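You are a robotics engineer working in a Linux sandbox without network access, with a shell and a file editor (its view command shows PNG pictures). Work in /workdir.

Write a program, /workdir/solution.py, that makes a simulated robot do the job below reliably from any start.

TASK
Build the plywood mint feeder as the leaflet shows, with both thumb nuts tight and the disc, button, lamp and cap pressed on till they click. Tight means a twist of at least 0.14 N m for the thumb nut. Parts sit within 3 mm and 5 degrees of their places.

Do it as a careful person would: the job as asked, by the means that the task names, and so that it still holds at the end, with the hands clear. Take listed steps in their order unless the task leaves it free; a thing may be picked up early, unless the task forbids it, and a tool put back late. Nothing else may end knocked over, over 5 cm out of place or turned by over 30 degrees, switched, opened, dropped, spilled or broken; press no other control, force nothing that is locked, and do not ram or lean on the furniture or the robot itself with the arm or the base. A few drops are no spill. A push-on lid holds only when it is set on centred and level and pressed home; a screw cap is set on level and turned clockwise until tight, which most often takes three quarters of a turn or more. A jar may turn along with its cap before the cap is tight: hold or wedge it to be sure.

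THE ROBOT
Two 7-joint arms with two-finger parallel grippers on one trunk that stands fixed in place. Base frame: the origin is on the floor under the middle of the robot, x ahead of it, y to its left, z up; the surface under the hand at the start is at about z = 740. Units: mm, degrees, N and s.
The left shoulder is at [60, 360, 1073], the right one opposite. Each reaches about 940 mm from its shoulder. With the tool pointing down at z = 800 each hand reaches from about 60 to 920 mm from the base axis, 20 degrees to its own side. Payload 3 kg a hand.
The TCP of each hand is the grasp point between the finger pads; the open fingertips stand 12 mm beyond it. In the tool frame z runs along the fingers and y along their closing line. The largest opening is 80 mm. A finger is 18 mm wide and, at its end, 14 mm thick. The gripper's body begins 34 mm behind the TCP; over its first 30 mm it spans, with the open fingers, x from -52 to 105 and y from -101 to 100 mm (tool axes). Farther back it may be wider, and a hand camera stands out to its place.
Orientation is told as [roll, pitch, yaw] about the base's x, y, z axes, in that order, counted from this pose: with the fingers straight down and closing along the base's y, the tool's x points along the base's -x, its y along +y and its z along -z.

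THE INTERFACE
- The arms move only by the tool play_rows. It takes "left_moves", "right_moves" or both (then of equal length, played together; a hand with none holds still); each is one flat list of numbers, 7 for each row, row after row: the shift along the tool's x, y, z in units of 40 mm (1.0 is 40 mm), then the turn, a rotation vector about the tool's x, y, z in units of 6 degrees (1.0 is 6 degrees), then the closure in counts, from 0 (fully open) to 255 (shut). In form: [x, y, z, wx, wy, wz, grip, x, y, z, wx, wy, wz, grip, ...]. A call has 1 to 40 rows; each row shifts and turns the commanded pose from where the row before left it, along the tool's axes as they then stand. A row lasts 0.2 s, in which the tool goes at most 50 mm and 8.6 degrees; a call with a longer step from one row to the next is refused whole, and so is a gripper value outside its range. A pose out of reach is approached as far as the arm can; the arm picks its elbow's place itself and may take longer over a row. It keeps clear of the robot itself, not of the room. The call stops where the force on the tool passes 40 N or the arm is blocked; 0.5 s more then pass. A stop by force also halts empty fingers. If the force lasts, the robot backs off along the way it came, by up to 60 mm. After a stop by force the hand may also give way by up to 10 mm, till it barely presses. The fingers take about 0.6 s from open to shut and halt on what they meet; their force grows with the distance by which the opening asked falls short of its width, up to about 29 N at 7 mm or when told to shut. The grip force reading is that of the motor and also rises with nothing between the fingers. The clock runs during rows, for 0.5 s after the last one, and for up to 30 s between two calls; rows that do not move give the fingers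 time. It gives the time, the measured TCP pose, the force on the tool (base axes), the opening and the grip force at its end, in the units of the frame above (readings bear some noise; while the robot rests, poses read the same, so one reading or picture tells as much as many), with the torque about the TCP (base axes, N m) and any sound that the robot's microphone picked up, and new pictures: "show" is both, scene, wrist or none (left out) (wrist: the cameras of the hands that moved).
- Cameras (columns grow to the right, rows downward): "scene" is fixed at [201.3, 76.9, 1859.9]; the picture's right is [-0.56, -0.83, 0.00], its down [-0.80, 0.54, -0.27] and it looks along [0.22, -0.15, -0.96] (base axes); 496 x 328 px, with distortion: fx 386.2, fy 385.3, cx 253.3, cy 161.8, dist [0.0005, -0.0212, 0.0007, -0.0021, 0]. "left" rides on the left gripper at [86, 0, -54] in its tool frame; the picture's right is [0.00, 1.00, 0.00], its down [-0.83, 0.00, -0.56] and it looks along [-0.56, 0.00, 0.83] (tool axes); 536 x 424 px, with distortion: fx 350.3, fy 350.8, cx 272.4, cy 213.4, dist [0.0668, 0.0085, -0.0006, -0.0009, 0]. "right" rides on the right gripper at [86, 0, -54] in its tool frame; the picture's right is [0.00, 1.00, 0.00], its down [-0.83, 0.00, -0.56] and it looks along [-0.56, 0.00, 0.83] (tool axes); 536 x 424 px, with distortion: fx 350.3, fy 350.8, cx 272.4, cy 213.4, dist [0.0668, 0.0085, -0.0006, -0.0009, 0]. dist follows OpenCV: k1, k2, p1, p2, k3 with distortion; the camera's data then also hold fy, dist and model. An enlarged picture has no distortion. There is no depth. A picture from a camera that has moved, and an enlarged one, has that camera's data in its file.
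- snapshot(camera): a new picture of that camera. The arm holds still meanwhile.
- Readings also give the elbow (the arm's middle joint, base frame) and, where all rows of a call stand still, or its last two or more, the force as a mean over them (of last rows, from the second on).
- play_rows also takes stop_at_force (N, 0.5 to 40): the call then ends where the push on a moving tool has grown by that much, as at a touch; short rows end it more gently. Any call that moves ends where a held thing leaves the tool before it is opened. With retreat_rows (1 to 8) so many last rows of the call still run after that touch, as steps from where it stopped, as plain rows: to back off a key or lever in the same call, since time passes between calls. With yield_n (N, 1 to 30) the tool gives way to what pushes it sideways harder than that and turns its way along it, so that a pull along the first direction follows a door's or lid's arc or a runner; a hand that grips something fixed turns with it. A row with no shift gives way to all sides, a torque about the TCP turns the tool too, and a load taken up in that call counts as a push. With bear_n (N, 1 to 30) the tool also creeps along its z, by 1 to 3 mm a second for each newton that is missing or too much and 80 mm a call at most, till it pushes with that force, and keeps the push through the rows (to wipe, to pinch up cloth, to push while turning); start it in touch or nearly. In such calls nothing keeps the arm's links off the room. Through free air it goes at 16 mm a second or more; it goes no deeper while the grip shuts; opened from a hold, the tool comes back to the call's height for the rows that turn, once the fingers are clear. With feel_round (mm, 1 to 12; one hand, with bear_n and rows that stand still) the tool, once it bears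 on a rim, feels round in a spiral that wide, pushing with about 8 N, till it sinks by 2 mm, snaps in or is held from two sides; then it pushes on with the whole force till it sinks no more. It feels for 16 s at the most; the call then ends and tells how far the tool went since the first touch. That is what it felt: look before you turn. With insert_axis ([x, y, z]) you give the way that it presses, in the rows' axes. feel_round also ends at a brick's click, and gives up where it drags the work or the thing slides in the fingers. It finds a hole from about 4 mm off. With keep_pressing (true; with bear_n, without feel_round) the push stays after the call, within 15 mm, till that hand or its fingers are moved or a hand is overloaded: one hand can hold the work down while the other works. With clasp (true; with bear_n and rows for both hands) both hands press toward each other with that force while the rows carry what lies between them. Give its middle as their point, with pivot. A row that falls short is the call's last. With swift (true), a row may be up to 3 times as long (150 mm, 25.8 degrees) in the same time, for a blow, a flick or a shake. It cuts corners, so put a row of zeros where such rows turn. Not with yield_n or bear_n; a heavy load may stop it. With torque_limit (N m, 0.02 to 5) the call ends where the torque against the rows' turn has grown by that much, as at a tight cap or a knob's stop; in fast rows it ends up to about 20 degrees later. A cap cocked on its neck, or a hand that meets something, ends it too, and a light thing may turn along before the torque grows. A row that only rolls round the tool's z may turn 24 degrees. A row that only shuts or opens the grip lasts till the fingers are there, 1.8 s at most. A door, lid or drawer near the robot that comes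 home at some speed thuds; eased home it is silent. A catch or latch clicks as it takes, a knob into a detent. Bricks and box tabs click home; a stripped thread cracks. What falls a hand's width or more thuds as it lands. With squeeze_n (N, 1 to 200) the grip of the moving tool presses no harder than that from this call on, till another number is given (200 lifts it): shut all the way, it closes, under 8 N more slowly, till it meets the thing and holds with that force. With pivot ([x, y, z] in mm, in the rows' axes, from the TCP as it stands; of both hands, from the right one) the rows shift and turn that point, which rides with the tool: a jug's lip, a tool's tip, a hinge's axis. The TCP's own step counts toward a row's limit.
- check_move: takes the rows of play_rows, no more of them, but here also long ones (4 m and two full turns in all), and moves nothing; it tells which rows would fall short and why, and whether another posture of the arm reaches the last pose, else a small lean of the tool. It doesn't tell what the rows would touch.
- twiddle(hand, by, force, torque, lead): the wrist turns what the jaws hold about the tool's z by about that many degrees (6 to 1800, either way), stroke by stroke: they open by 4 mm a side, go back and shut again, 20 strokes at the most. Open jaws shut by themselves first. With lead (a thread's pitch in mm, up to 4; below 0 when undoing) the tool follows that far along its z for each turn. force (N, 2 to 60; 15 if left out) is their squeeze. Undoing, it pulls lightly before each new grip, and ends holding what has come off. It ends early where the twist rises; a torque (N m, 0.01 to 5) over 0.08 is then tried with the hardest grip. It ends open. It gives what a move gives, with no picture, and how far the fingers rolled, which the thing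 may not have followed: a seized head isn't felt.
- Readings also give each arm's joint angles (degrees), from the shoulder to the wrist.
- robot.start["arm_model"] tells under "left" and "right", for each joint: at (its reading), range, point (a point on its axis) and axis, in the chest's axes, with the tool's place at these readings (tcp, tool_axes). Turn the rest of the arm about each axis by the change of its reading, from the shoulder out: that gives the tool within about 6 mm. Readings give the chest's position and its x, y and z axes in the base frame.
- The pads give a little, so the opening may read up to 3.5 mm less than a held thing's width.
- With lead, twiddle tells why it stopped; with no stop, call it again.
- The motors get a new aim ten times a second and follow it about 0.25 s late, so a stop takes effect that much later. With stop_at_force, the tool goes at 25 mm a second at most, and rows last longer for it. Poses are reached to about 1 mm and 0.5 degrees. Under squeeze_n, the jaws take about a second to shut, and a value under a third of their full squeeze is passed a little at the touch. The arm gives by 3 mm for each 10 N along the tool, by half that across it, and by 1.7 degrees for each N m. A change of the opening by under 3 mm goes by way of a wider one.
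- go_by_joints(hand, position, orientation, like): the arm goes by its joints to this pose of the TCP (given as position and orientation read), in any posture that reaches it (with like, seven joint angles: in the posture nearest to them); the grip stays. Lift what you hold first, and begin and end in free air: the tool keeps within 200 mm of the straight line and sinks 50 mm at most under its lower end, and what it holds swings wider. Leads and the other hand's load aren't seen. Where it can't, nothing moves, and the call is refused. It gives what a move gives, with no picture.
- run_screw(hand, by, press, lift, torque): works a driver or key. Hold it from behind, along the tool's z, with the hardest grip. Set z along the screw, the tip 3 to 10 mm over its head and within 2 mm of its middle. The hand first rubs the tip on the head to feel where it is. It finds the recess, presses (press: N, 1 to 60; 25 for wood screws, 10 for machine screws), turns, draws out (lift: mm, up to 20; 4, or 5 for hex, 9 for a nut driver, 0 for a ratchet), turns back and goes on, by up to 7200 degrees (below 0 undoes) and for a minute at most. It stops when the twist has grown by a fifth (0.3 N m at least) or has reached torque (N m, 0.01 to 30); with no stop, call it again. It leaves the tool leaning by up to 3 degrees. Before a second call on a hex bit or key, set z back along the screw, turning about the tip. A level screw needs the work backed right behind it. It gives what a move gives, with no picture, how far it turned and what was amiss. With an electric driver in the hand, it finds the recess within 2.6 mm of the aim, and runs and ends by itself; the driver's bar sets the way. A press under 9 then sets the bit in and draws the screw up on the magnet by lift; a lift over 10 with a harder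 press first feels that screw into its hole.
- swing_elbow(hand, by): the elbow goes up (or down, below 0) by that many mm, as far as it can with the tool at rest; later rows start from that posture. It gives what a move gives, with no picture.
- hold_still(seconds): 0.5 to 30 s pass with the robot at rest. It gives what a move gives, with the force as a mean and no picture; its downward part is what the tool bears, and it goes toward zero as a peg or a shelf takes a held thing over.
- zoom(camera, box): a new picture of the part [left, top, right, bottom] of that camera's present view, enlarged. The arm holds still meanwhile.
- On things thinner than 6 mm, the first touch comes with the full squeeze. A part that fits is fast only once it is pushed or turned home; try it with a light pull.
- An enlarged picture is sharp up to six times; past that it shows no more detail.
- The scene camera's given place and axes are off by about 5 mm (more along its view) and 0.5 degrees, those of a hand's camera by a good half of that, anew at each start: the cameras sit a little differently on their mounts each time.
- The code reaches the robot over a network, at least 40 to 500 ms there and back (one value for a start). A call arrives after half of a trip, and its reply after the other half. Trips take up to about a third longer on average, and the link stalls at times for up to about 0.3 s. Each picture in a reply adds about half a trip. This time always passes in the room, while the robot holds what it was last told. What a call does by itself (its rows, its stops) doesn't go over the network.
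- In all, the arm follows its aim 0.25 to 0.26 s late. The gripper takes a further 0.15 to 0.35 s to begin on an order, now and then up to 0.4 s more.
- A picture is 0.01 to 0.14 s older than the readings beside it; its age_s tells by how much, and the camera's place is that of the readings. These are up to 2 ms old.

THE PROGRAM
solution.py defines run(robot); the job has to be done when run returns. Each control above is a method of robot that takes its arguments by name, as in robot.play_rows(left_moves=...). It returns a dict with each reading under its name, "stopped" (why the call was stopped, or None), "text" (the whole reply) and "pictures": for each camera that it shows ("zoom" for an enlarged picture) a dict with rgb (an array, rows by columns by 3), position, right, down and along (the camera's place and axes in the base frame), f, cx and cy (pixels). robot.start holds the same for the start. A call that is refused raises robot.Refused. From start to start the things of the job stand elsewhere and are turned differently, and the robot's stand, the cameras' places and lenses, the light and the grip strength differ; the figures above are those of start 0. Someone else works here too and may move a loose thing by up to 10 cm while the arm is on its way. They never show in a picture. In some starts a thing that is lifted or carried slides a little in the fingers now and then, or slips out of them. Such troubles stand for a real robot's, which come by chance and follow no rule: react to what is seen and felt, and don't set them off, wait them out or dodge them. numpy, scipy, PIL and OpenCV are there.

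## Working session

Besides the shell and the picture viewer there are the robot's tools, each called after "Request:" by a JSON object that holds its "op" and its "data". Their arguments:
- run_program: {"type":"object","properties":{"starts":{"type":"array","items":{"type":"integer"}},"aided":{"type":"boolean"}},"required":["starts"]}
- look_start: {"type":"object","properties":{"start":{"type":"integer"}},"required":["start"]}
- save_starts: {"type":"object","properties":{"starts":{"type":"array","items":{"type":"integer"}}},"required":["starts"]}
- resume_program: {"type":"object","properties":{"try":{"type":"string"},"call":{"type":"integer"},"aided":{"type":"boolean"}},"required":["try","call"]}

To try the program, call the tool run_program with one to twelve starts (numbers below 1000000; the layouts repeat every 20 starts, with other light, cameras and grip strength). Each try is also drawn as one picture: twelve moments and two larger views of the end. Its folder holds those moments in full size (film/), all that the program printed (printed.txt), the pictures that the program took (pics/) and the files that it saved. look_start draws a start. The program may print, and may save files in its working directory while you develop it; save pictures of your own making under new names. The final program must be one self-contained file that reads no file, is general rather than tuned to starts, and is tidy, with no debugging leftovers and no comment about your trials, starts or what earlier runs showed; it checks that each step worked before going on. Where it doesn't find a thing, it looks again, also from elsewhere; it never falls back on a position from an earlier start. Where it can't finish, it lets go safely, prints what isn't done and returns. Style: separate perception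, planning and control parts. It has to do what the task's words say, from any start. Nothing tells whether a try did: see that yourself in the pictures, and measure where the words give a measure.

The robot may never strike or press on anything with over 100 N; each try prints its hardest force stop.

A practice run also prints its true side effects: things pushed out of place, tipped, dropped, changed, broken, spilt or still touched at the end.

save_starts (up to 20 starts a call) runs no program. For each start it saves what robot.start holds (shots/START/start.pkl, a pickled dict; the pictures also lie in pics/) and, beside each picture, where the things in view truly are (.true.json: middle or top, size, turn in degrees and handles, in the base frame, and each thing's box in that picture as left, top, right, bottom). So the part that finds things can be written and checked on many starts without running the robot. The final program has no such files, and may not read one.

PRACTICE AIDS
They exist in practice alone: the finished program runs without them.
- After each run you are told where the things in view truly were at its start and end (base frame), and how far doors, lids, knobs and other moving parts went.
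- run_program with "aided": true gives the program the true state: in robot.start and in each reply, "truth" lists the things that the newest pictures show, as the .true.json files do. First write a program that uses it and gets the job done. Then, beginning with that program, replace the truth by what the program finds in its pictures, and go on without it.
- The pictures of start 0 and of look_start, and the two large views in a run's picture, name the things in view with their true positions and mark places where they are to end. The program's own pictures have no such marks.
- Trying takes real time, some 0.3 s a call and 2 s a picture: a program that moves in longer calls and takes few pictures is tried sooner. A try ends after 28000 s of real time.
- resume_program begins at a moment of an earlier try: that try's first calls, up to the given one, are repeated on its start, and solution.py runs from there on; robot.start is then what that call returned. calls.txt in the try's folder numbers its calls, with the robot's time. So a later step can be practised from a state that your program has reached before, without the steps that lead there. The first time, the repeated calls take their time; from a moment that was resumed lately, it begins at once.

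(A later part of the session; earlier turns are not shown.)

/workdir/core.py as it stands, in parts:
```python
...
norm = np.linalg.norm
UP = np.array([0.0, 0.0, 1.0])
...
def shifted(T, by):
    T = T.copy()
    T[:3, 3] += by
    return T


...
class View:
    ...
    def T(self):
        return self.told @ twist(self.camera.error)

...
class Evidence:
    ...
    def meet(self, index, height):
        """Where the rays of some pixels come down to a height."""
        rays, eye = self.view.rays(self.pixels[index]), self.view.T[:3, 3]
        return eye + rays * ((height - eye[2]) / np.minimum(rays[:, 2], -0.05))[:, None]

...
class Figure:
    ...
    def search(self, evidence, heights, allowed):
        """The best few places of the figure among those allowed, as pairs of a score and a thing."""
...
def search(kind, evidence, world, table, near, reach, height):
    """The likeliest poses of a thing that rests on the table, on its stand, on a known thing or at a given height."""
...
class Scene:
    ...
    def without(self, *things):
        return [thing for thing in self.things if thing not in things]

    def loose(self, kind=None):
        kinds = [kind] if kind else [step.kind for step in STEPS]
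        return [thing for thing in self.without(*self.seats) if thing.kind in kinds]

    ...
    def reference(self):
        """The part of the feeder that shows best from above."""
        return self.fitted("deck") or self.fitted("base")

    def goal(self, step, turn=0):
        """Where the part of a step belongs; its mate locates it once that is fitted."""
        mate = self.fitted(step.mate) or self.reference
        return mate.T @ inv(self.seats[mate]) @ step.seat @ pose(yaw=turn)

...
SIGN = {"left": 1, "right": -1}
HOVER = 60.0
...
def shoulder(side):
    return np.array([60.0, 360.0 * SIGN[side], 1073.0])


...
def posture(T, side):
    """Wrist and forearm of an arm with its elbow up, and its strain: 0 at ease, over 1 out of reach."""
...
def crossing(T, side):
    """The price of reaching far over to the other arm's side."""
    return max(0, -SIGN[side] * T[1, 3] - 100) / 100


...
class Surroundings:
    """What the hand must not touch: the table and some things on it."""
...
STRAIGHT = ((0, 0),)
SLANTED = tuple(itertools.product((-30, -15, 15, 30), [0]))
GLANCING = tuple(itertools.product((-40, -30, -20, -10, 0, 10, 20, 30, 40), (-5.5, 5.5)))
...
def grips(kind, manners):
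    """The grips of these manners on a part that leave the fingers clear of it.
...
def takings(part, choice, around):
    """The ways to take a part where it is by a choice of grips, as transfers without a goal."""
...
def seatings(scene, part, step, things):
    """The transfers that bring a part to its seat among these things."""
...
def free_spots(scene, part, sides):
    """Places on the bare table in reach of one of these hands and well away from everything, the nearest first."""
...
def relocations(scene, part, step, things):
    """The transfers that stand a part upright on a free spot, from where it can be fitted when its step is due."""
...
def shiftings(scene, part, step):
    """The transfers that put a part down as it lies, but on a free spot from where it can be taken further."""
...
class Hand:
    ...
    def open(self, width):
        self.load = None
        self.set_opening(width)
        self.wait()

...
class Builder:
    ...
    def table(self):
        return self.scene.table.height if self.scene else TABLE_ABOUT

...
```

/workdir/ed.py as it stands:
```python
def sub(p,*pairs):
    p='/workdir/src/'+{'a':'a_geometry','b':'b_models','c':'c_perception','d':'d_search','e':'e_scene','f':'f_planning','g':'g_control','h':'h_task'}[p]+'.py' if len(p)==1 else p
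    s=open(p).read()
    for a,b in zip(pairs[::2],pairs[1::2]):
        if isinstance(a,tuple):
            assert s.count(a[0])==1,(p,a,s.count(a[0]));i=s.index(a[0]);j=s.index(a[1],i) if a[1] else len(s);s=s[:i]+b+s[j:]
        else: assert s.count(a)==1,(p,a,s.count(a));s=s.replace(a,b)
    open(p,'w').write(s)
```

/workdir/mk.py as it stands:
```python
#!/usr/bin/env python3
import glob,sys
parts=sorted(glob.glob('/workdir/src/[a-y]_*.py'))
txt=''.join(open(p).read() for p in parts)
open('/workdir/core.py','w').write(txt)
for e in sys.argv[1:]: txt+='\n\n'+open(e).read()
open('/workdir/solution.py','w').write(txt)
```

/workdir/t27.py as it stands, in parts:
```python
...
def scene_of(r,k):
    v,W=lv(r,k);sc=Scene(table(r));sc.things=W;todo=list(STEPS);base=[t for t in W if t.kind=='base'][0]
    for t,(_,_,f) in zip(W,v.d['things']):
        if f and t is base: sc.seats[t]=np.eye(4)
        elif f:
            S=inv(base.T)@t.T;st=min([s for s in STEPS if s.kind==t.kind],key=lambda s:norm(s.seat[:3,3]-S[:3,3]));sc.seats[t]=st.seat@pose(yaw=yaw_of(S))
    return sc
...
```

```bash
cd /workdir; cat src/h_task.py | head -420
```

```text
# ======================================================================================
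# The job
# ======================================================================================

TABLE_ABOUT = 740.0
# Stations round a point: the share of the wrist's turn, the camera's distance and the hand's lean.
CALIBRATING = (0.1, 300, 20), (0.4, 220, 5), (0.65, 300, 10), (0.9, 220, 20)
LOCATING = (0.15, 230, 10), (0.5, 230, 20), (0.85, 230, 10)


class Failure(Exception):
    """The job cannot be taken any further."""


class Builder:
    """Takes the steps of the leaflet, and takes up afresh any that goes wrong.

    It keeps in mind the transfers that were spoilt by a mishap, the nuts that are on but still slack,
    the parts that will stay within reach as the feeder grows, a part that shows only from the side,
    and whether it has just found no way on.
    """

    def __init__(self, robot):
        readings = dict(robot.start)
        self.hands = {side: Hand(robot, side, readings) for side in SIGN}
        self.scene = None
        self.spoilt = []
        self.slack = set()
        self.within_reach = set()
        self.hidden = None
        self.puzzled = False

    # Getting about

    @property
    def table(self):
        return self.scene.table.height if self.scene else TABLE_ABOUT

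    def roof(self):
        if not self.scene:
            return Roof([], self.table)
        things = self.scene.without(*(hand.load.part for hand in self.hands.values() if hand.load))
        loose = [part for part in self.scene.loose() if part in things and not (part.kind in RACKED and part.upright)]
        return Roof(things, self.table, None if self.scene.missing() else loose)

    def park(self, *hands):
        for hand in hands:
            if SIGN[hand.side] * hand.tool[1, 3] < 600 or hand.tool[2, 3] < self.table + 250:
                hand.fly(parking(hand.side, self.table), self.roof())

    def unwind(self):
        """Straightens out any arm that has wound itself up; tells whether there was one."""
        wound = [hand for hand in self.hands.values() if hand.wound]
        for hand in wound:
            self.give_way_to(hand)
            hand.fly(parking(hand.side, self.table), self.roof())
            hand.unwind()
        return bool(wound)

    def give_way_to(self, hand):
        self.park(*(other for other in self.hands.values() if other is not hand))

    def fly(self, hand, goal, gap=80.0):
        self.give_way_to(hand)
        hand.fly(goal, self.roof(), gap)

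    # Looking

    def sweep(self, close=False):
        hands = list(self.hands.values())
        return [view for goals in sweep_poses(self.table, close) for view in look_together(hands, goals, self.roof())]

    def best_viewpoint(self, point, distance, hands):
        def effort(choice):
            hand, tool = choice
            strain = posture(tool, hand.side)[2] + crossing(tool, hand.side)
            return norm(untwist(inv(hand.tool) @ tool) * [1, 1, 1, 5, 5, 5]) + 600 * strain

        roof = self.roof()
        choices = [(hand, tool) for hand in hands
                   for tool in viewpoints(point, distance, hand.side, hand.camera.mount, roof)]
        return min(choices, key=effort, default=(None, None))

    def look_from(self, hand, tool):
        """A view from a pose, or from as near to it as an empty hand gets."""
        with contextlib.suppress(() if hand.load else Setback):
            self.fly(hand, tool)
        return hand.look()

    def closer(self, point, distance=230, hand=None):
        """A view of a point from above, in a list that is empty if no hand can give one."""
        hand, tool = self.best_viewpoint(point, distance, [hand] if hand else self.hands.values())
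        return [self.look_from(hand, tool)] if hand else []

    def views_round(self, point, hand, stations):
        """Views of a point, each from a share of the wrist's turn, from a distance and with a lean."""
        views = []
        for share, distance, lean in stations:
            tools = viewpoints(point, distance, hand.side, hand.camera.mount, self.roof(), lean)
            if tools:
                share = 1 - share if hand.side == "left" else share
                views.append(self.look_from(hand, tools[int(share * len(tools))]))
        return views

    def get_bearings(self):
        """Surveys the table, calibrates the cameras on the base and the deck, and finds all the parts."""
        views = self.sweep()
        for hand in self.hands.values():
            balance(hand.camera, [view for view in views if view.camera is hand.camera])
        self.scene = Scene(Table(views, self.table))
        self.scene.sketch(views)
        base = self.scene.fitted("base")
        if not base:
            raise Failure("the base is not to be seen")
        close = [view for hand in self.hands.values() for view in self.views_round(base.middle, hand, CALIBRATING)]
        calibrate([(thing, view) for thing in (base, *self.scene.of("deck")) for view in views + close
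                   if view.inside(view.project(thing.middle), 40)], self.scene.things)
        leaflets = self.scene.of("leaflet")
        self.scene = Scene(Table(views, base.T[2, 3]))
        for leaflet in leaflets:
            fit(leaflet, views, [], (4, 4, 0, 0, 0, 1.5))
            self.scene.things.append(leaflet)
        self.scene.take_stock(views + close[1::4], self.closer)
        if self.scene.missing():
            self.park(*self.hands.values())
            self.scene.take_stock(views + self.sweep(close=True), self.closer)
        if not self.scene.fitted("base"):
            raise Failure("the base is not to be seen")

    def survey(self, kind):
        """Looks over the whole table again, from nearer by if a part of this kind stays missing."""
        for close in (False, True):
            if kind in self.scene.missing():
                self.find_feeder()
                self.park(*self.hands.values())
                self.scene.take_stock(self.sweep(close), self.closer)

    def find_feeder(self, hand=None):
        """Looks for the feeder from ever farther off."""
        for distance in (330, 430):
            if self.scene.seek_feeder(self.closer(self.scene.reference.middle, distance, hand)):
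                return
        raise Failure("the feeder is not to be seen")

    def seek(self, part, near):
        """Looks for a part that has fallen or been moved: near a point, over its seat and all over the table."""
        scene = self.scene
        self.within_reach.discard(part)
        wide = self.closer(near, 400)
        places = scene.glimpse(part, wide, near) + [Thing(part.kind, T).middle for T in scene.over_seat(part)[:1]]
        if any(self.look_round(part, place) for place in places):
            return
        others = scene.of(part.kind)
        scene.things.remove(part)
        self.survey(part.kind)
        for found in set(scene.of(part.kind)) - set(others):
            self.look_round(found, found.middle)
        if part.kind in scene.missing():
            wide += self.closer(scene.reference.middle, 330)
            if any(self.look_round(part, place, LENIENT) for place in scene.oddities(part, wide, near)):
                scene.things.append(part)

    def look_round(self, part, point, leniency=0.0):
        """Finds how a part lies near a point, from three sides; tells whether it is there."""
        hand, _ = self.best_viewpoint(point, 230, self.hands.values())
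        views = self.views_round(point, hand, LOCATING) if hand else []
        for view in views[:1]:
            self.scene.sight_feeder(view, 0.7)
        return len(views) > 1 and self.scene.locate(part, views, point, leniency)

    # Handling

    def can_follow(self, way, handing_over=False):
        hand = self.hands[way.side]
        if way.before and not self.can_follow(way.before, True):
            return False
        self.park(*(self.hands.values() if way.before or handing_over else ()))
        self.give_way_to(hand)
        return hand.can_follow(rehearsal(hand.aim, way, self.roof(), handing_over))

    def feasible(self, ways):
        """The best of some transfers that the arms can follow; those like earlier mishaps come last."""
        for _ in range(8 if ways else 0):
            way = min(ways[:400], key=lambda way: way.cost + 4 * sum(map(way.resembles, self.spoilt)))
            if self.can_follow(way) or self.unwind() and self.can_follow(way):
                return way
            self.spoilt += [way, way.before] if way.before else [way]
        return None

    def take(self, way):
        """Checks a part's place from above and picks it up; returns the hand that holds it."""
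        hand, part = self.hands[way.side], way.part
        if way.before:
            return self.hand_over(self.take(way.before), hand, way)
        self.spoilt.append(way)
        self.fly(hand, shifted(way.taken, HOVER * UP), way.gap)
        self.spoilt.pop()
        if not self.scene.sight(part, hand.look(), 110) and part is not self.hidden:
            middle = part.middle
            self.seek(part, middle)
            self.hidden = part if norm(part.middle - middle) < 3 else None
            raise Setback(f"the {part.kind} does not show where it was")
        self.hidden = None
        off = untwist(inv(way.taken) @ part.T @ way.grip.T)
        if norm(off[:3]) > 4 or norm(off[3:]) > 6:
            raise Setback(f"the {part.kind} does not lie as it was first seen")
        self.spoilt.append(way)
        self.puzzled = False
        try:
            hand.grasp(part, way.grip, self.table)
        except Obstruction:
            self.scene.mark_bumps(hand.tool, hand.width)
            raise
        return hand

    def hand_over(self, giver, taker, way):
        self.spoilt.append(way)
        self.hover(giver, giver.load.origin, 0)
        self.fly(giver, way.before.goal @ inv(giver.load.T))
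        taker.fly(way.taken @ pose(z=-APART), self.roof(), way.gap)
        taker.take_over(giver, way.grip)
        return taker

    def hover(self, hand, goal, entry, doubtful=False):
        """Holds the load above a goal and measures how it sits in the hand."""
        load = hand.load
        self.fly(hand, shifted(goal @ inv(load.T), max(55, entry + 20) * UP))
        view = hand.look(apply(hand.tool, load.cloud))
        if self.scene.sight_held(load.part, view, doubtful) < PLAUSIBLE:
            raise Setback(f"the {load.part.kind} does not show in the hand as it should")
        load.T = inv(view.tool) @ load.part.T

    def set_down(self, hand, goal, by_sight=True):
        part = hand.load.part
        if by_sight:
            self.hover(hand, goal, 0)
        else:
            self.fly(hand, shifted(goal @ inv(hand.load.T), HOVER * UP))
        hand.insert(goal, 12, (6,))
        hand.release()
        part.T = goal

    def relocate(self, way):
        self.set_down(self.take(way), way.goal)
        way.part.T = pose(*way.goal[:2, 3], self.table, yaw_of(way.goal))
        self.spoilt.remove(way)

    def seat(self, hand, step, turn):
        """Puts the load in its place on the feeder."""
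        scene = self.scene
        for attempt in range(4):
            self.hover(hand, scene.goal(step, turn), step.entry, attempt > 0)
            if not scene.sight_feeder(hand.look(), SURE):
                self.find_feeder(hand)
                self.hover(hand, scene.goal(step, turn), step.entry)
                scene.sight_feeder(hand.look(), PLAUSIBLE)
            thread = THREAD * (step.end == "screw")
            goal = shifted(scene.goal(step, turn), thread * UP)
            if hand.insert(goal, step.entry - thread, step.pushes, step.end == "click", step.ledge):
                return
            hand.rise(step.entry + 5, stop_at_force=12)
            if step.kind == "brace" and not scene.fitted("brace"):
                self.check_walls(hand)
        raise Misfit(f"the {step.kind} does not go home")

    def check_walls(self, hand):
        """Takes up a wall afresh that a brace has drawn out of the base."""
        view = hand.look()
        for wall in self.scene.of("wall"):
            if not self.in_place(wall, view):
                self.let_go(hand)
                self.confirm(wall, hand)
                raise Setback("the walls had to be looked at")

    def confirm(self, part, hand):
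        """Takes a closer look at a part that has been fitted, and looks for it if it is not in its place."""
        if not any(self.in_place(part, view) for view in self.closer(part.middle, 200, hand)):
            del self.scene.seats[part]
            self.seek(part, part.middle)
            raise Setback(f"the {part.kind} does not show in its place")

    def assemble(self, way, step):
        """Takes a part, fits it, lets it go and checks that it shows in its place."""
        scene, part = self.scene, way.part
        turn = yaw_of(inv(scene.goal(step)) @ way.goal)
        hand = self.take(way)
        self.seat(hand, step, turn)
        part.T = scene.goal(step, turn)
        scene.seats[part] = step.seat @ pose(yaw=turn)
        if step.end == "screw":
            self.slack.add(part)
            if hand.screw(part.T):
                self.slack.remove(part)
        hand.release()
        if not self.in_place(part, hand.look()):
            if step.end == "rest":
                self.confirm(part, hand)
            elif not any(self.in_place(part, view) for view in self.closer(part.middle, 200, hand)):
                print(f"The {part.kind} went home by sound and touch, but does not show clearly in its place.")
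        self.spoilt.clear()
        scene.forget_bumps()

    def in_place(self, part, view):
        self.scene.sight_feeder(view, SURE)
        return self.scene.sight_fitted(part, view)

    def let_go(self, hand):
        """Frees a hand: a loose part goes back to where it came from, or else down onto what is below."""
        load = hand.load
        if hand.holding and load.part not in self.scene.seats:
            try:
                return self.set_down(hand, load.origin)
            except Setback:
                with contextlib.suppress(Setback):
                    if hand.holding:
                        hand.rise(self.table - hand.tool[2, 3], stop_at_force=4)
        fallen = load and not (hand.holding and load.part in self.scene.seats)
        if load or hand.closure:
            hand.load = load if hand.holding else None
            hand.release()
        if fallen:
            self.scene.seats.pop(load.part, None)
            back = load.origin[:3, 3] - hand.tool[:3, 3]
            near = hand.tool[:3, 3] + unit(back) * min(norm(back) / 2, 110)
            self.seek(load.part, np.r_[near[:2], self.table + 20])

    # Choosing what to do

    def look_ahead(self, step):
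        """Moves any part that the growing feeder would put out of the hand's reach."""
        for later in {later.kind: later for later in STEPS[STEPS.index(step) + 1:]}.values():
            for part in set(self.scene.loose(later.kind)) - self.within_reach:
                room = room_later(self.scene, part, later)
                ways = relocations(self.scene, part, later, self.scene.things) if room < AMPLE else []
                way = self.feasible([way for way in ways if way.room > room + 0.5])
                if way:
                    self.relocate(way)
                if room >= AMPLE:
                    self.within_reach.add(part)

    def make_way(self, parts, step):
        """Stands a part up, or moves what is in its way, or moves it to where another grip is possible.

        If none of these can be done, it takes one more look at the part before it gives up.
        """
        scene = self.scene
        for part in parts:
            standing_up = not part.upright and relocations(scene, part, step, scene.things)
            others = [] if standing_up else blockers(scene, part, step)
            for moved in (*others, part):
                due = step if moved is part else next(later for later in STEPS if later.kind == moved.kind)
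                way = self.feasible(relocations(scene, moved, due, scene.things))
                if way:
                    return self.relocate(way)
            way = not (part.upright and part.kind in RACKED) and self.feasible(shiftings(scene, part, step))
            if way:
                self.set_down(self.take(way), way.goal, by_sight=False)
                return self.seek(part, part.middle)
        if self.puzzled:
            raise Failure(f"no grip brings the {step.kind} to its place")
        for part in parts:
            self.seek(part, part.middle)
        self.puzzled = True

    def attempt(self, step):
        """Takes one step, or one move towards it."""
        scene = self.scene
        self.look_ahead(step)
        if not scene.loose(step.kind):
            self.survey(step.kind)
        parts = [part for part in scene.loose(step.kind) if scene.touches_feeder(part)] or scene.loose(step.kind)
        if not parts:
            raise Failure(f"the {step.kind} is not to be found")
        ways = [way for part in parts for way in seatings(scene, part, step, scene.things)]
        way = self.feasible(sorted(ways, key=lambda way: way.cost))
        if way:
            self.assemble(way, step)
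        elif scene.of("bump"):
            scene.forget_bumps()
        else:
            self.make_way(parts, step)

    def build(self):
        """Goes on with the step that is due till none is left."""
        attempts, troubled = collections.Counter(), False
        while step := self.scene.due:
            attempts[step] += 1
            if attempts[step] > 12:
                raise Failure(f"the {step.kind} could not be fitted")
            try:
                for hand in self.hands.values() if troubled else ():
                    self.let_go(hand)
                troubled = False
                self.attempt(self.scene.due)
            except Setback as setback:
                print(f"Taking up the {step.kind} again: {setback}.")
                attempts[step] += 2 * isinstance(setback, Misfit)
                troubled = True

    def withdraw(self):
        """Frees both hands and takes them clear."""
        for hand in self.hands.values():
            try:
                self.let_go(hand)
                self.park(hand)
            except (Setback, Failure) as trouble:
                print(f"While withdrawing: {trouble}.")


def run(robot):
    builder = Builder(robot)
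    try:
        builder.get_bearings()
        builder.build()
        print("The feeder is put together, but a thumb nut is not tight." if builder.slack else "The feeder is built.")
    except (Failure, Setback, robot.Refused) as trouble:
        left = builder.scene.steps_left() if builder.scene else STEPS
        print(f"Stopped: {trouble}.  Not done: {', '.join(step.kind for step in left)}.")
```

```bash
cd /workdir; cat t27.py; grep -n "nut" runs/039_start171/printed.txt | cut -c1-200 | head -30; sed -n 308,350p src/f_planning.py
```

```text
from vw import *
import time
def scene_of(r,k):
    v,W=lv(r,k);sc=Scene(table(r));sc.things=W;todo=list(STEPS);base=[t for t in W if t.kind=='base'][0]
    for t,(_,_,f) in zip(W,v.d['things']):
        if f and t is base: sc.seats[t]=np.eye(4)
        elif f:
            S=inv(base.T)@t.T;st=min([s for s in STEPS if s.kind==t.kind],key=lambda s:norm(s.seat[:3,3]-S[:3,3]));sc.seats[t]=st.seat@pose(yaw=yaw_of(S))
    return sc
if __name__=='__main__':
    sc=scene_of('20_43',94);p=sc.loose('spacer')[0];print(p.T);step=STEPS[14]
    around=Surroundings(sc.without(p),sc.table.height)
    G=grips('spacer',STEEP);print(len(G),[(round(180-tilt_of(g.T)),g.depth) for g in G])
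    for g in G[:20]:
        tool=p.T@g.T;print(np.round(tool[2,:3],2),around.near(p.middle).room(tool,18))
1:Stopped: no grip brings the nut to its place.  Not done: nut, tube, cap.
    "bridge": [*[((0, y, 4.8), [0], 40.1, abs(y) / 30) for y in (-25, 0, 25)],
               *[((0, y, 4.8), [90], 58, 1.5) for y in (-40, 40)]],
    "nut": [((0, 0, 9), ANY_WAY, 19.6, 0)],
    "tube": [((0, 0, 68), ANY_WAY, 27.9, 0)],
    "cap": [((0, 0, 7), ANY_WAY, 33.9, 0)],
}
# The same for a fallen part that one hand picks up for the other.  Without a heading, the closing line is its z.
PINCHES = {
    "dish": [((0, 0, 6), ANY_WAY, 51.8, 0)],
    "battery": [*[((0, y, 6), [0], 26, 0) for y in (-12, 0, 15)], ((0, 0, 6), [90], 48, 2),
                ((0, 0, 8.7), [None], 17.5, 2)],
    "board": [*[((x, 0, 2.5), [90], 46, abs(x) / 30) for x in (-15, 0, 15)], ((-1, 0, 1.5), [0], 70, 2)],
    "wall": [((0, 0, 39.5), [None], 61, 0), *[((0, y, 81), [90], 51.7, 1) for y in (-41.15, 41.15)],
             *[((0, y, 0), [90], 20, 3) for y in (-36, 36)], *[((0, y, 25), [0], 6, 0) for y in (-45, 45)]],
    "brace": [*[((x, 0, 15), [None], 30, abs(x) / 40) for x in (-35, -20, 20, 35)],
              *[((x, 0, 10), [90], 6, 0) for x in (-35, 35)]],
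    "plate": [((x, 0, 3), headings, width, 0) for x in (-35, 35) for headings, width in (([90], 42.2), ([None], 6))],
    "servo": [((0, 0, 8), [90], 19.6, 0), ((0, 0, 8), [0], 39.2, 1)],
    "button": [((0, 0, 4), ANY_WAY, 15.6, 0), ((0, 0, 15.6), [None], 31.2, 6)],
    "lamp": [((0, 0, 4), ANY_WAY, 15.6, 0), ((0, 0, 16), [None], 32, 6)],
    "spacer": [((0, 0, 1.5), ANY_WAY, 12.9, 0), ((0, 0, 12.5), [None], 25, 6)],
    "bridge": [((0, y, 3), headings, width, 0) for y in (-40, 40) for headings, width in (([0], 40.1), ([None], 6))],
    "nut": [((0, 0, 1.4), ANY_WAY, 12, 0), ((0, 0, 7), [None], 14, 6)],
    "tube": [((0, 0, z), ANY_WAY, 27.9, 0) for z in (9, 42)],
    "cap": [((0, 0, 4), ANY_WAY, 33.9, 0), ((0, 0, 6), [None], 11.9, 6)],
}
# Sets of ways to come at a part: the lean of the fingers, and how far aside from their middle they hold it.
STRAIGHT = ((0, 0),)
SLANTED = tuple(itertools.product((-30, -15, 15, 30), [0]))
GLANCING = tuple(itertools.product((-40, -30, -20, -10, 0, 10, 20, 30, 40), (-5.5, 5.5)))
STEEP = tuple(itertools.product((-65, -60, -55, -50, -45, 45, 50, 55, 60, 65), (-4, 0, 4)))


def usable(grips):
    return sorted((grip for grip in grips if grip.gaps), key=lambda grip: grip.cost)


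@functools.lru_cache(None)
def grips(kind, manners):
    """The grips of these manners on a part that leave the fingers clear of it.

    On flat sides, slanted fingers may also hold with their lower corners alone.
    """
```

```bash
cd /workdir; cat > t80.py <<'E'
from t27 import *
sc=scene_of('39_171',90)
for t in sc.loose(): print(t.kind,np.round(t.T[:3,3]))
p=sc.loose('nut')[0];step=sc.due;print(step.kind,p.T[:3,3],sc.reference.T[:3,3])
others=sc.without(p);around=Surroundings(others,sc.table.height)
for name,m in (('S',STRAIGHT),('SL',SLANTED),('GL',GLANCING)):
    w=list(takings(p,grips('nut',m),around))
    for side in SIGN:
        ws=sorted([x for x in w if x.side==side],key=lambda x:x.cost)
        print(name,side,len(ws),[round(x.cost,1) for x in ws[:4]])
print(len(seatings(sc,p,step,sc.things)))
sp=free_spots(sc,p,SIGN);print(np.round(sp))
t=time.time();r=relocations(sc,p,step,sc.things);print(len(r),collections.Counter(x.side for x in r),time.time()-t)
t=time.time();r=shiftings(sc,p,step);print(len(r),collections.Counter(x.side for x in r),time.time()-t)
E
python3 t80.py; grep -n -i "nut" runs/039_start171/*.txt | grep -v calls | head; ls runs/039_start171
```

```text
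cap [ 610. -354.  740.]
tube [ 558. -145.  740.]
nut [ 228. -316.  740.]
nut [ 227.81 -315.98  740.  ] [428.17 -90.74 831.7 ]
S left 40 [np.float64(3.3), np.float64(3.3), np.float64(3.3), np.float64(3.3)]
S right 0 []
SL left 56 [np.float64(5.4), np.float64(5.4), np.float64(5.4), np.float64(5.4)]
SL right 0 []
GL left 350 [np.float64(3.8), np.float64(3.8), np.float64(3.8), np.float64(3.8)]
GL right 6 [np.float64(7.3), np.float64(7.5), np.float64(7.6), np.float64(7.6)]
400
[[ 360. -550.  740.]
 [ 300. -610.  740.]
 [ 450. -580.  740.]
 [ 390. -640.  740.]
 [ 540. -580.  740.]
 [ 600. -520.  740.]
 [ 660. -460.  740.]
 [ 600. -640.  740.]
 [ 660. -580.  740.]
 [ 570. -280.  740.]]
0 Counter() 0.27674221992492676
0 Counter() 2.126800775527954
runs/039_start171/log.txt:16: missing ['holder', 'wall', 'disc', 'bridge', 'plate', 'brace', 'board', 'dish', 'cap', 'servo', 'tube', 'battery', 'nut', 'button', 'lamp', 'spacer'] cpu8.1
runs/039_start171/log.txt:46:    = find(nut, [14], [23], Table) -> Finding nut(486.7 -555.1 740.0 y-89.9 t0.0) match 0.78 cpu1.1
runs/039_start171/log.txt:47:    = find(nut, [14], [24], Table) -> Finding nut(227.8 -316.0 740.0 y-28.0 t0.0) match 0.63 cpu0.6
runs/039_start171/log.txt:76:      nut(486.7 -555.1 740.0 y-89.9 t0.0) 
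runs/039_start171/log.txt:77:      nut(227.8 -316.0 740.0 y-28.0 t0.0) 
runs/039_start171/log.txt:513:> attempt(step:nut)
runs/039_start171/log.txt:514:  > take(way[nut right w20 gap32 room8.0 c2.1 lean0 (369.0 -111.2 868.4 y114.2 t0.0)])
runs/039_start171/log.txt:516:    = sight(nut(486.7 -555.1 740.0 y-89.9 t0.0), view85, 110) -> True (486.7 -554.8 740.0 y-90.0 t0.0)  cpu0.1
runs/039_start171/log.txt:517:    > grasp(nut(486.7 -554.8 740.0 y-90.0 t0.0), Grip, 740.00)
runs/039_start171/log.txt:522:  > seat(right, step:nut, -150.00)
calls.txt
film
film.png
inn.pkl
log.txt
pics
post.pkl
printed.txt
solution.py
v001.pkl
v002.pkl
v003.pkl
v004.pkl
v005.pkl
v006.pkl
v007.pkl
v008.pkl
v009.pkl
v010.pkl
v011.pkl
v012.pkl
v013.pkl
v014.pkl
v015.pkl
v016.pkl
v017.pkl
v018.pkl
v019.pkl
v020.pkl
v021.pkl
v022.pkl
v023.pkl
v024.pkl
v025.pkl
v026.pkl
v027.pkl
v028.pkl
v029.pkl
v030.pkl
v031.pkl
v032.pkl
v033.pkl
v034.pkl
v035.pkl
v036.pkl
v037.pkl
v038.pkl
v039.pkl
v040.pkl
v041.pkl
v042.pkl
v043.pkl
v044.pkl
v045.pkl
v046.pkl
v047.pkl
v048.pkl
v049.pkl
v050.pkl
v051.pkl
v052.pkl
v053.pkl
v054.pkl
v055.pkl
v056.pkl
v057.pkl
v058.pkl
v059.pkl
v060.pkl
v061.pkl
v062.pkl
v063.pkl
v064.pkl
v065.pkl
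v066.pkl
v067.pkl
v068.pkl
v069.pkl
v070.pkl
v071.pkl
v072.pkl
v073.pkl
v074.pkl
v075.pkl
v076.pkl
v077.pkl
v078.pkl
v079.pkl
v080.pkl
v081.pkl
v082.pkl
v083.pkl
v084.pkl
v085.pkl
v086.pkl
v087.pkl
v088.pkl
v089.pkl
v090.pkl
v091.pkl
v092.pkl
```

```bash
cd /workdir; cat src/g_control.py | head -230
```

```text
# ======================================================================================
# Control
# ======================================================================================

ROW = np.array([40.0, 40.0, 40.0, 6.0, 6.0, 6.0])
# The joint angles of a parked arm with its elbow up.
ELBOW_UP = [-45, -25, 0, 148, 0, 58, -45]
# The twists tried on a thumb nut, from the highest that the fingers can give down to one that is still tight.
TWISTS = (0.22, 0.185, 0.16)
# The force with which the hand feels round for a hole, and the places tried one by one where that is too much.
FEELING = 8
PECKS = [(0, 0)] * 3 + [(0.7 * np.cos(angle), 0.7 * np.sin(angle)) for angle in np.radians([0, 180, 60, 240, 120, 300])]


class Setback(Exception):
    """Something has not gone as planned, and the step has to be taken up afresh."""


class Obstruction(Setback):
    """The fingers have met something on their way to a part."""


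class Misfit(Setback):
    """A part has not gone home, however it was tried."""


class Load:
    """A part in the hand: its pose in the tool's frame, where it came from, and its width between the pads."""

    def __init__(self, part, T, width):
        self.part, self.T, self.origin, self.width = part, T, part.T, width

    @property
    def cloud(self):
        return apply(self.T, self.part.shape)


class Hand:
    """One arm with its gripper and its camera."""

    def __init__(self, robot, side, readings):
        self.robot, self.side, self.readings = robot, side, readings
        self.camera = Camera(readings, side)
        self.roll_range = readings["arm_model"][side]["range"][6]
        self.closure, self.gap = 0, 80.0
        self.bias = np.zeros(3)
        self.load = None
        self.sounds = ""
        self.aim, self.doubt = self.tool, 1.0

    def reading(self, name):
        return np.array(self.readings[f"{self.side}_{name}"])

    @property
    def tool(self):
        return shifted(tool_pose(self.readings, self.side), self.bias)

    @property
    def width(self):
        return float(self.reading("width"))

    @property
    def holding(self):
        return self.load is not None and self.width > max(self.load.width - 4, 1.5)

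    @property
    def roll_left(self):
        """How far the wrist can still turn clockwise."""
        angle = self.reading("joint angles")[6]
        return self.roll_range[1] - angle if self.side == "right" else angle - self.roll_range[0]

    @property
    def wound(self):
        """Whether the shoulder has wound itself up, which costs the arm some of its reach."""
        return abs(self.reading("joint angles")[2]) > 45

    def rows(self, path):
        steps = [untwist(inv(a) @ b) for a, b in zip([self.aim] + path, path)]
        return [[*map(float, v / ROW), self.closure] for v in steps]

    def moves(self, rows):
        return {self.side + "_moves": [number for row in rows for number in row]}

    def follow(self, rows, stopped):
        """Keeps track of the commanded pose, round which the measured one scatters by the motors' steps."""
        for row in rows:
            self.aim = self.aim @ twist(row[:6] * ROW)
            self.doubt += 0.02 + norm(row[:3]) / 50
        off = untwist(inv(self.aim) @ self.tool)
        gain = 1.0 if stopped or norm(off[:3]) > 2.5 or norm(off[3:]) > 1 else self.doubt / (self.doubt + 1)
        self.aim, self.doubt = self.aim @ twist(gain * off), gain

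    def send(self, rows, **options):
        """Plays rows; tells whether they ended at a touch that the options asked for."""
        for first in range(0, len(rows), 40):
            try:
                reply = self.robot.play_rows(**self.moves(rows[first:first + 40]), **options)
            except self.robot.Refused as refusal:
                raise Setback(str(refusal)) from refusal
            self.readings.update(reply)
            self.sounds += reply.get("heard", "")
            stopped = reply["stopped"]
            self.follow(rows[first:first + 40], stopped)
            if self.load and not self.holding:
                raise Setback(f"the {self.load.part.kind} has left the {self.side} hand")
            touched = stopped and ("asked" in stopped or "force" in stopped and "stop_at_force" in options)
            if stopped and not touched and "feel_round" not in options:
                raise Setback(stopped)
            if stopped:
                return True
        return False

    def can_follow(self, path):
        return "every row is in reach" in self.robot.check_move(**self.moves(self.rows(path)))["text"]

    def move(self, *goals, step=25.0, **options):
        goals = [self.aim, *goals]
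        path = [T for a, b in zip(goals, goals[1:]) for T in line(a, b, self.side, step)]
        return self.send(self.rows(path), **options)

    def rise(self, height, **options):
        return self.move(shifted(self.aim, height * UP), **options)

    def settle(self, goal, within):
        """Goes to a pose by touch, then takes out what the motors have left of the way; tells whether it touched."""
        touched = self.move(goal, stop_at_force=4)
        for _ in range(2):
            if not touched and norm(apply(inv(goal), self.tool[:3, 3])[:2]) > within:
                touched = self.move(self.aim @ inv(self.tool) @ goal, stop_at_force=4)
        return touched

    def arrived(self, goal):
        off = untwist(inv(goal) @ self.tool)
        return norm(off[:3]) < 4 and norm(off[3:]) < 2

    def fly(self, goal, roof, gap=80.0):
        """Goes to a pose by a way above everything, and by touch where it comes down close to things."""
        self.gap = self.gap if self.load else gap
        self.set_opening(0 if self.load else gap)
        load = [self.load.cloud] if self.load else []
        for _ in range(2):
            path = [self.aim, *roof.flight(self.aim, goal, self.side, load)]
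            while len(path) > 1 and roof.skims(path[-1], load):
                path.pop()
            self.send(self.rows(path[1:]))
            if self.arrived(path[-1]) and roof.skims(goal, load) and self.move(goal, stop_at_force=7):
                self.rise(25)
                raise Setback(f"the {self.side} hand has touched something on its way down")
            if self.arrived(goal):
                return
        raise Setback(f"the {self.side} arm does not reach its goal")

    def unwind(self):
        """Brings a parked arm back to the posture with its elbow up."""
        here = {name: self.reading(name).tolist() for name in ("position", "orientation")}
        with contextlib.suppress(self.robot.Refused):
            self.readings.update(self.robot.go_by_joints(hand=self.side, like=ELBOW_UP, **here))
        self.follow([], True)

    def wait(self, rows=1, **options):
        return self.send([[0.0] * 6 + [self.closure]] * rows, **options)

    def set_opening(self, width):
        """The fingers go to this width in the next rows."""
        self.closure = int(np.clip(round(255 * (1 - width / 80)), 0, 255))

    def view(self, picture):
        view = View(picture, self.camera, self.width)
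        change = 0.3 * (view.tool[:3, 3] - self.tool[:3, 3])
        self.bias, self.aim = self.bias + change, shifted(self.aim, change)
        if self.load:
            self.load.part.T = view.tool @ self.load.T
        return view

    def look(self, points=None):
        """A picture, enlarged to the part of the view that holds these points."""
        lens = self.camera.lens
        size = np.array(lens["rgb"].shape[1::-1], float)
        if points is not None:
            local = apply(inv(self.tool @ self.camera.mount @ twist(self.camera.error)), points)
            pixels = np.clip(local[:, :2] / np.maximum(local[:, 2:], 1) * lens["f"] + [lens["cx"], lens["cy"]], 0, size)
            half = size / 2 * max(((np.ptp(pixels, axis=0) + 40) / size).max(), 1 / 4)
            if half[0] < 0.45 * size[0]:
                centre = np.clip((pixels.min(0) + pixels.max(0)) / 2, half, size - 1 - half)
                corners = [float(v) for v in (*(centre - half), *(centre + half))]
                return self.view(self.robot.zoom(camera=self.side, box=corners)["pictures"]["zoom"])
        return self.view(self.robot.snapshot(camera=self.side)["pictures"][self.side])

    def close_on(self, part, grip, goal, touched):
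        """Shuts the fingers on a part if they have come near enough to the pose of the grip."""
        off = apply(inv(goal), self.tool[:3, 3]) * [1, 0, 1]
        if norm(off) > max(2.0 if touched else 3.0, 10 - grip.depth):
            raise (Obstruction if touched else Setback)(f"the fingers do not get to the {part.kind}")
        if touched:
            self.move(self.aim @ pose(z=-0.7))
            off = apply(inv(goal), self.tool[:3, 3]) * [1, 0, 1]
        self.closure = 255
        self.wait()
        if not max(grip.width - 1.5 - grip.play, 1.5) < self.width < grip.width + grip.play:
            raise Setback(f"the fingers do not close on the {part.kind} as they should")
        self.load = Load(part, shifted(inv(grip.T), -off), self.width)

    def grasp(self, part, grip, table):
        """Comes down on a part from above, grips it and lifts it clear."""
        goal = part.T @ grip.T
        within = 1 if grip.depth < 10 else 0.6
        spare = lowest(goal, hand_boxes(grip.width)[:6]) - table - 0.7
        height = np.clip(part.cloud[:, 2].max() + 17 - goal[2, 3], 0, HOVER - 20)
        touched = self.settle(shifted(goal, height * UP), 1.0)
        for _ in range(3):
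            if not touched and not -within < goal[2, 3] - self.tool[2, 3] < min(within, spare):
                touched = self.rise(goal[2, 3] - self.tool[2, 3] + 0.3 * (spare < within), step=2, stop_at_force=5)
        self.close_on(part, grip, goal, touched)
        if self.rise(30, stop_at_force=12):
            raise Setback(f"the {part.kind} is caught")

    def take_over(self, giver, grip):
        """Comes along its fingers at the part in the other hand, and takes it from there."""
        part, origin = giver.load.part, giver.load.origin
        goal = giver.tool @ giver.load.T @ grip.T
        try:
            self.close_on(part, grip, goal, self.settle(goal @ pose(z=-30), 0.7) or self.settle(goal, 1.0))
        except Setback:
            self.back_off(self.gap)
            raise
        self.load.origin = origin
        giver.back_off(giver.width + 8)
```

```bash
cd /workdir; cat > e13.py <<'E'
from ed import sub
sub('f','''def bulge(T, side):''','''def crowding(T, side):
    """The strain of working beside the other arm's shoulder: over 1 where the arms would meet."""
    return (250 - norm((T[:3, 3] - 207 * T[:3, 2] - shoulder(side) * [1, -1, 1])[:2])) / 42


def bulge(T, side):''',
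'''            strain = max(strain, *(posture(shifted(tool, height * UP), side)[2] for height in (HOVER, 2 * HOVER)))
''','''            above = [posture(shifted(tool, height * UP), side)[2] for height in (HOVER, 2 * HOVER)]
            strain = max(strain, *above, crowding(tool, side))
''',
'''def relocations(scene, part, step, things):''','''def spots_for(scene, part, ways, count):
    """So many of the nearest free spots; if only one hand can take the part, as many more on its side."""
    sides = {way.side for way in ways}
    return [spot for hands in (SIGN, sides)[:{0: 0, 1: 2, 2: 1}[len(sides)]]
            for spot in free_spots(scene, part, hands)[:count]]


def relocations(scene, part, step, things):''',
'''    direct = free_spots(scene, part, SIGN) if ways else []
''','''    direct = spots_for(scene, part, ways, 10)
''',
'''    spots = free_spots(scene, part, SIGN)[:4] if ways else ()
    for drop, spot, yaw in itertools.product((0, 8), spots, range(0, 360, 90)):''','''    for drop, spot, yaw in itertools.product((0, 8), spots_for(scene, part, ways, 4), range(0, 360, 90)):''')
sub('f','''    sides = {way.side for way in ways}
    return [spot for hands in (SIGN, sides)[:{0: 0, 1: 2, 2: 1}[len(sides)]]
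            for spot in free_spots(scene, part, hands)[:count]]
''','''    sides = {way.side for way in ways}
    nearest = free_spots(scene, part, SIGN)[:count] if sides else []
    return nearest + (free_spots(scene, part, sides)[:count] if len(sides) == 1 else [])
''')
sub('h','''            strain = posture(tool, hand.side)[2] + crossing(tool, hand.side)
''','''            strain = max(posture(tool, hand.side)[2], crowding(tool, hand.side)) + crossing(tool, hand.side)
''')
E
python3 e13.py; python3 mk.py dev.py; cat >> t80.py <<'E'
r=relocations(sc,p,step,sc.things)
for w in r[:6]: print(w.side,round(w.cost,1),np.round(w.taken[:3,2],2),np.round(w.goal[:3,3]),round(250-42*crowding(w.taken,w.side)))
E
python3 t80.py
```

```text
cap [ 610. -354.  740.]
tube [ 558. -145.  740.]
nut [ 228. -316.  740.]
nut [ 227.81 -315.98  740.  ] [428.17 -90.74 831.7 ]
S left 0 []
S right 0 []
SL left 22 [np.float64(6.4), np.float64(6.4), np.float64(6.5), np.float64(6.5)]
SL right 0 []
GL left 69 [np.float64(6.8), np.float64(6.8), np.float64(6.9), np.float64(6.9)]
GL right 6 [np.float64(7.3), np.float64(7.5), np.float64(7.6), np.float64(7.6)]
0
[[ 360. -550.  740.]
 [ 300. -610.  740.]
 [ 450. -580.  740.]
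 [ 390. -640.  740.]
 [ 540. -580.  740.]
 [ 600. -520.  740.]
 [ 660. -460.  740.]
 [ 600. -640.  740.]
 [ 660. -580.  740.]
 [ 570. -280.  740.]]
22 Counter({'left': 22}) 0.7210719585418701
30 Counter({'left': 30}) 1.8225390911102295
left 10.1 [-0.25 -0.08 -0.97] [ 570. -280.  740.] 229
left 10.3 [-0.26 -0.01 -0.97] [ 570. -280.  740.] 228
left 10.3 [-0.26 -0.01 -0.97] [ 570. -280.  740.] 228
left 10.3 [-0.22 -0.14 -0.97] [ 570. -280.  740.] 227
left 10.3 [-0.22 -0.14 -0.97] [ 570. -280.  740.] 227
left 10.3 [-0.25  0.06 -0.97] [ 570. -280.  740.] 224
```

```bash
cd /workdir; python3 - <<'E'
import glob,re,numpy as np
# grasps near the other shoulder in earlier dev runs
for f in sorted(glob.glob('runs/0[23]*_start*/log.txt')):
    L=open(f).read().split('\n');side=None
    for l in L:
        m=re.search(r'> take\(way\[(\w+) (\w+) .*lean(\d+)',l)
        if m: side=m.group(2);lean=m.group(3)
        m=re.search(r'> grasp\((\w+)\(([-\d.]+) ([-\d.]+)',l)
        if m and side:
            x,y=float(m.group(2)),float(m.group(3));d=np.hypot(x-60,y-(360 if side=='right' else -360))
            if d<270: print(f[5:18],m.group(1),side,lean,x,y,round(d))
E
```

```text
020_start47/l brace right 0 288.3 355.3 228
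020_start47/l servo left 0 231.2 -166.0 259
021_start44/l brace right 0 288.0 303.2 235
021_start45/l nut left 0 298.4 -326.3 241
021_start45/l nut left 0 299.4 -324.7 242
021_start52/l brace right 0 288.3 302.7 235
024_start55/l nut left 0 292.5 -234.7 264
025_start48/l spacer left 0 287.8 -249.3 253
025_start51/l brace right 0 287.8 253.8 251
025_start51/l servo left 0 258.0 -207.4 250
025_start87/l brace right 0 288.4 354.2 228
025_start87/l servo left 0 231.3 -166.5 258
026_start88/l spacer left 0 287.9 -249.6 253
026_start91/l brace right 0 288.1 254.8 251
027_start104/ brace right 0 288.5 302.6 236
027_start105/ nut left 0 298.7 -326.2 241
027_start111/ brace right 0 288.0 252.8 252
027_start111/ servo left 0 258.2 -206.8 251
027_start111/ spacer left 0 219.9 -246.7 196
027_start111/ nut left 0 227.0 -315.4 173
027_start112/ brace right 0 287.7 303.2 235
027_start115/ nut left 0 292.4 -234.4 264
030_start132/ brace right 0 287.9 303.6 235
032_start135/ nut left 0 293.1 -234.1 265
032_start145/ nut left 0 299.1 -326.2 241
034_start144/ brace right 0 288.3 304.6 235
034_start147/ brace right 0 288.6 352.4 229
034_start147/ servo left 0 231.5 -166.1 259
034_start148/ spacer left 0 288.7 -249.7 254
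034_start151/ brace right 0 288.1 254.0 252
034_start151/ servo left 0 258.4 -206.9 251
034_start151/ spacer left 0 220.1 -246.8 196
034_start151/ nut left 0 227.0 -315.7 173
034_start152/ brace right 0 288.7 302.9 236
034_start155/ nut left 0 292.6 -235.0 264
035_start204/ brace right 0 287.9 305.1 234
035_start207/ brace right 0 289.1 352.7 229
035_start207/ servo left 0 231.5 -165.9 259
036_start164/ brace right 0 287.9 304.6 235
036_start165/ nut left 0 298.4 -326.2 241
036_start167/ brace right 0 288.8 354.6 229
036_start167/ servo left 0 231.1 -166.7 258
039_start168/ spacer left 0 287.5 -250.1 253
039_start171/ brace right 0 288.3 254.6 251
039_start171/ servo left 0 258.2 -207.4 250
039_start171/ spacer left 0 220.2 -246.4 196
039_start172/ brace right 0 288.4 304.4 235
039_start175/ nut left 0 292.7 -234.9 264
```

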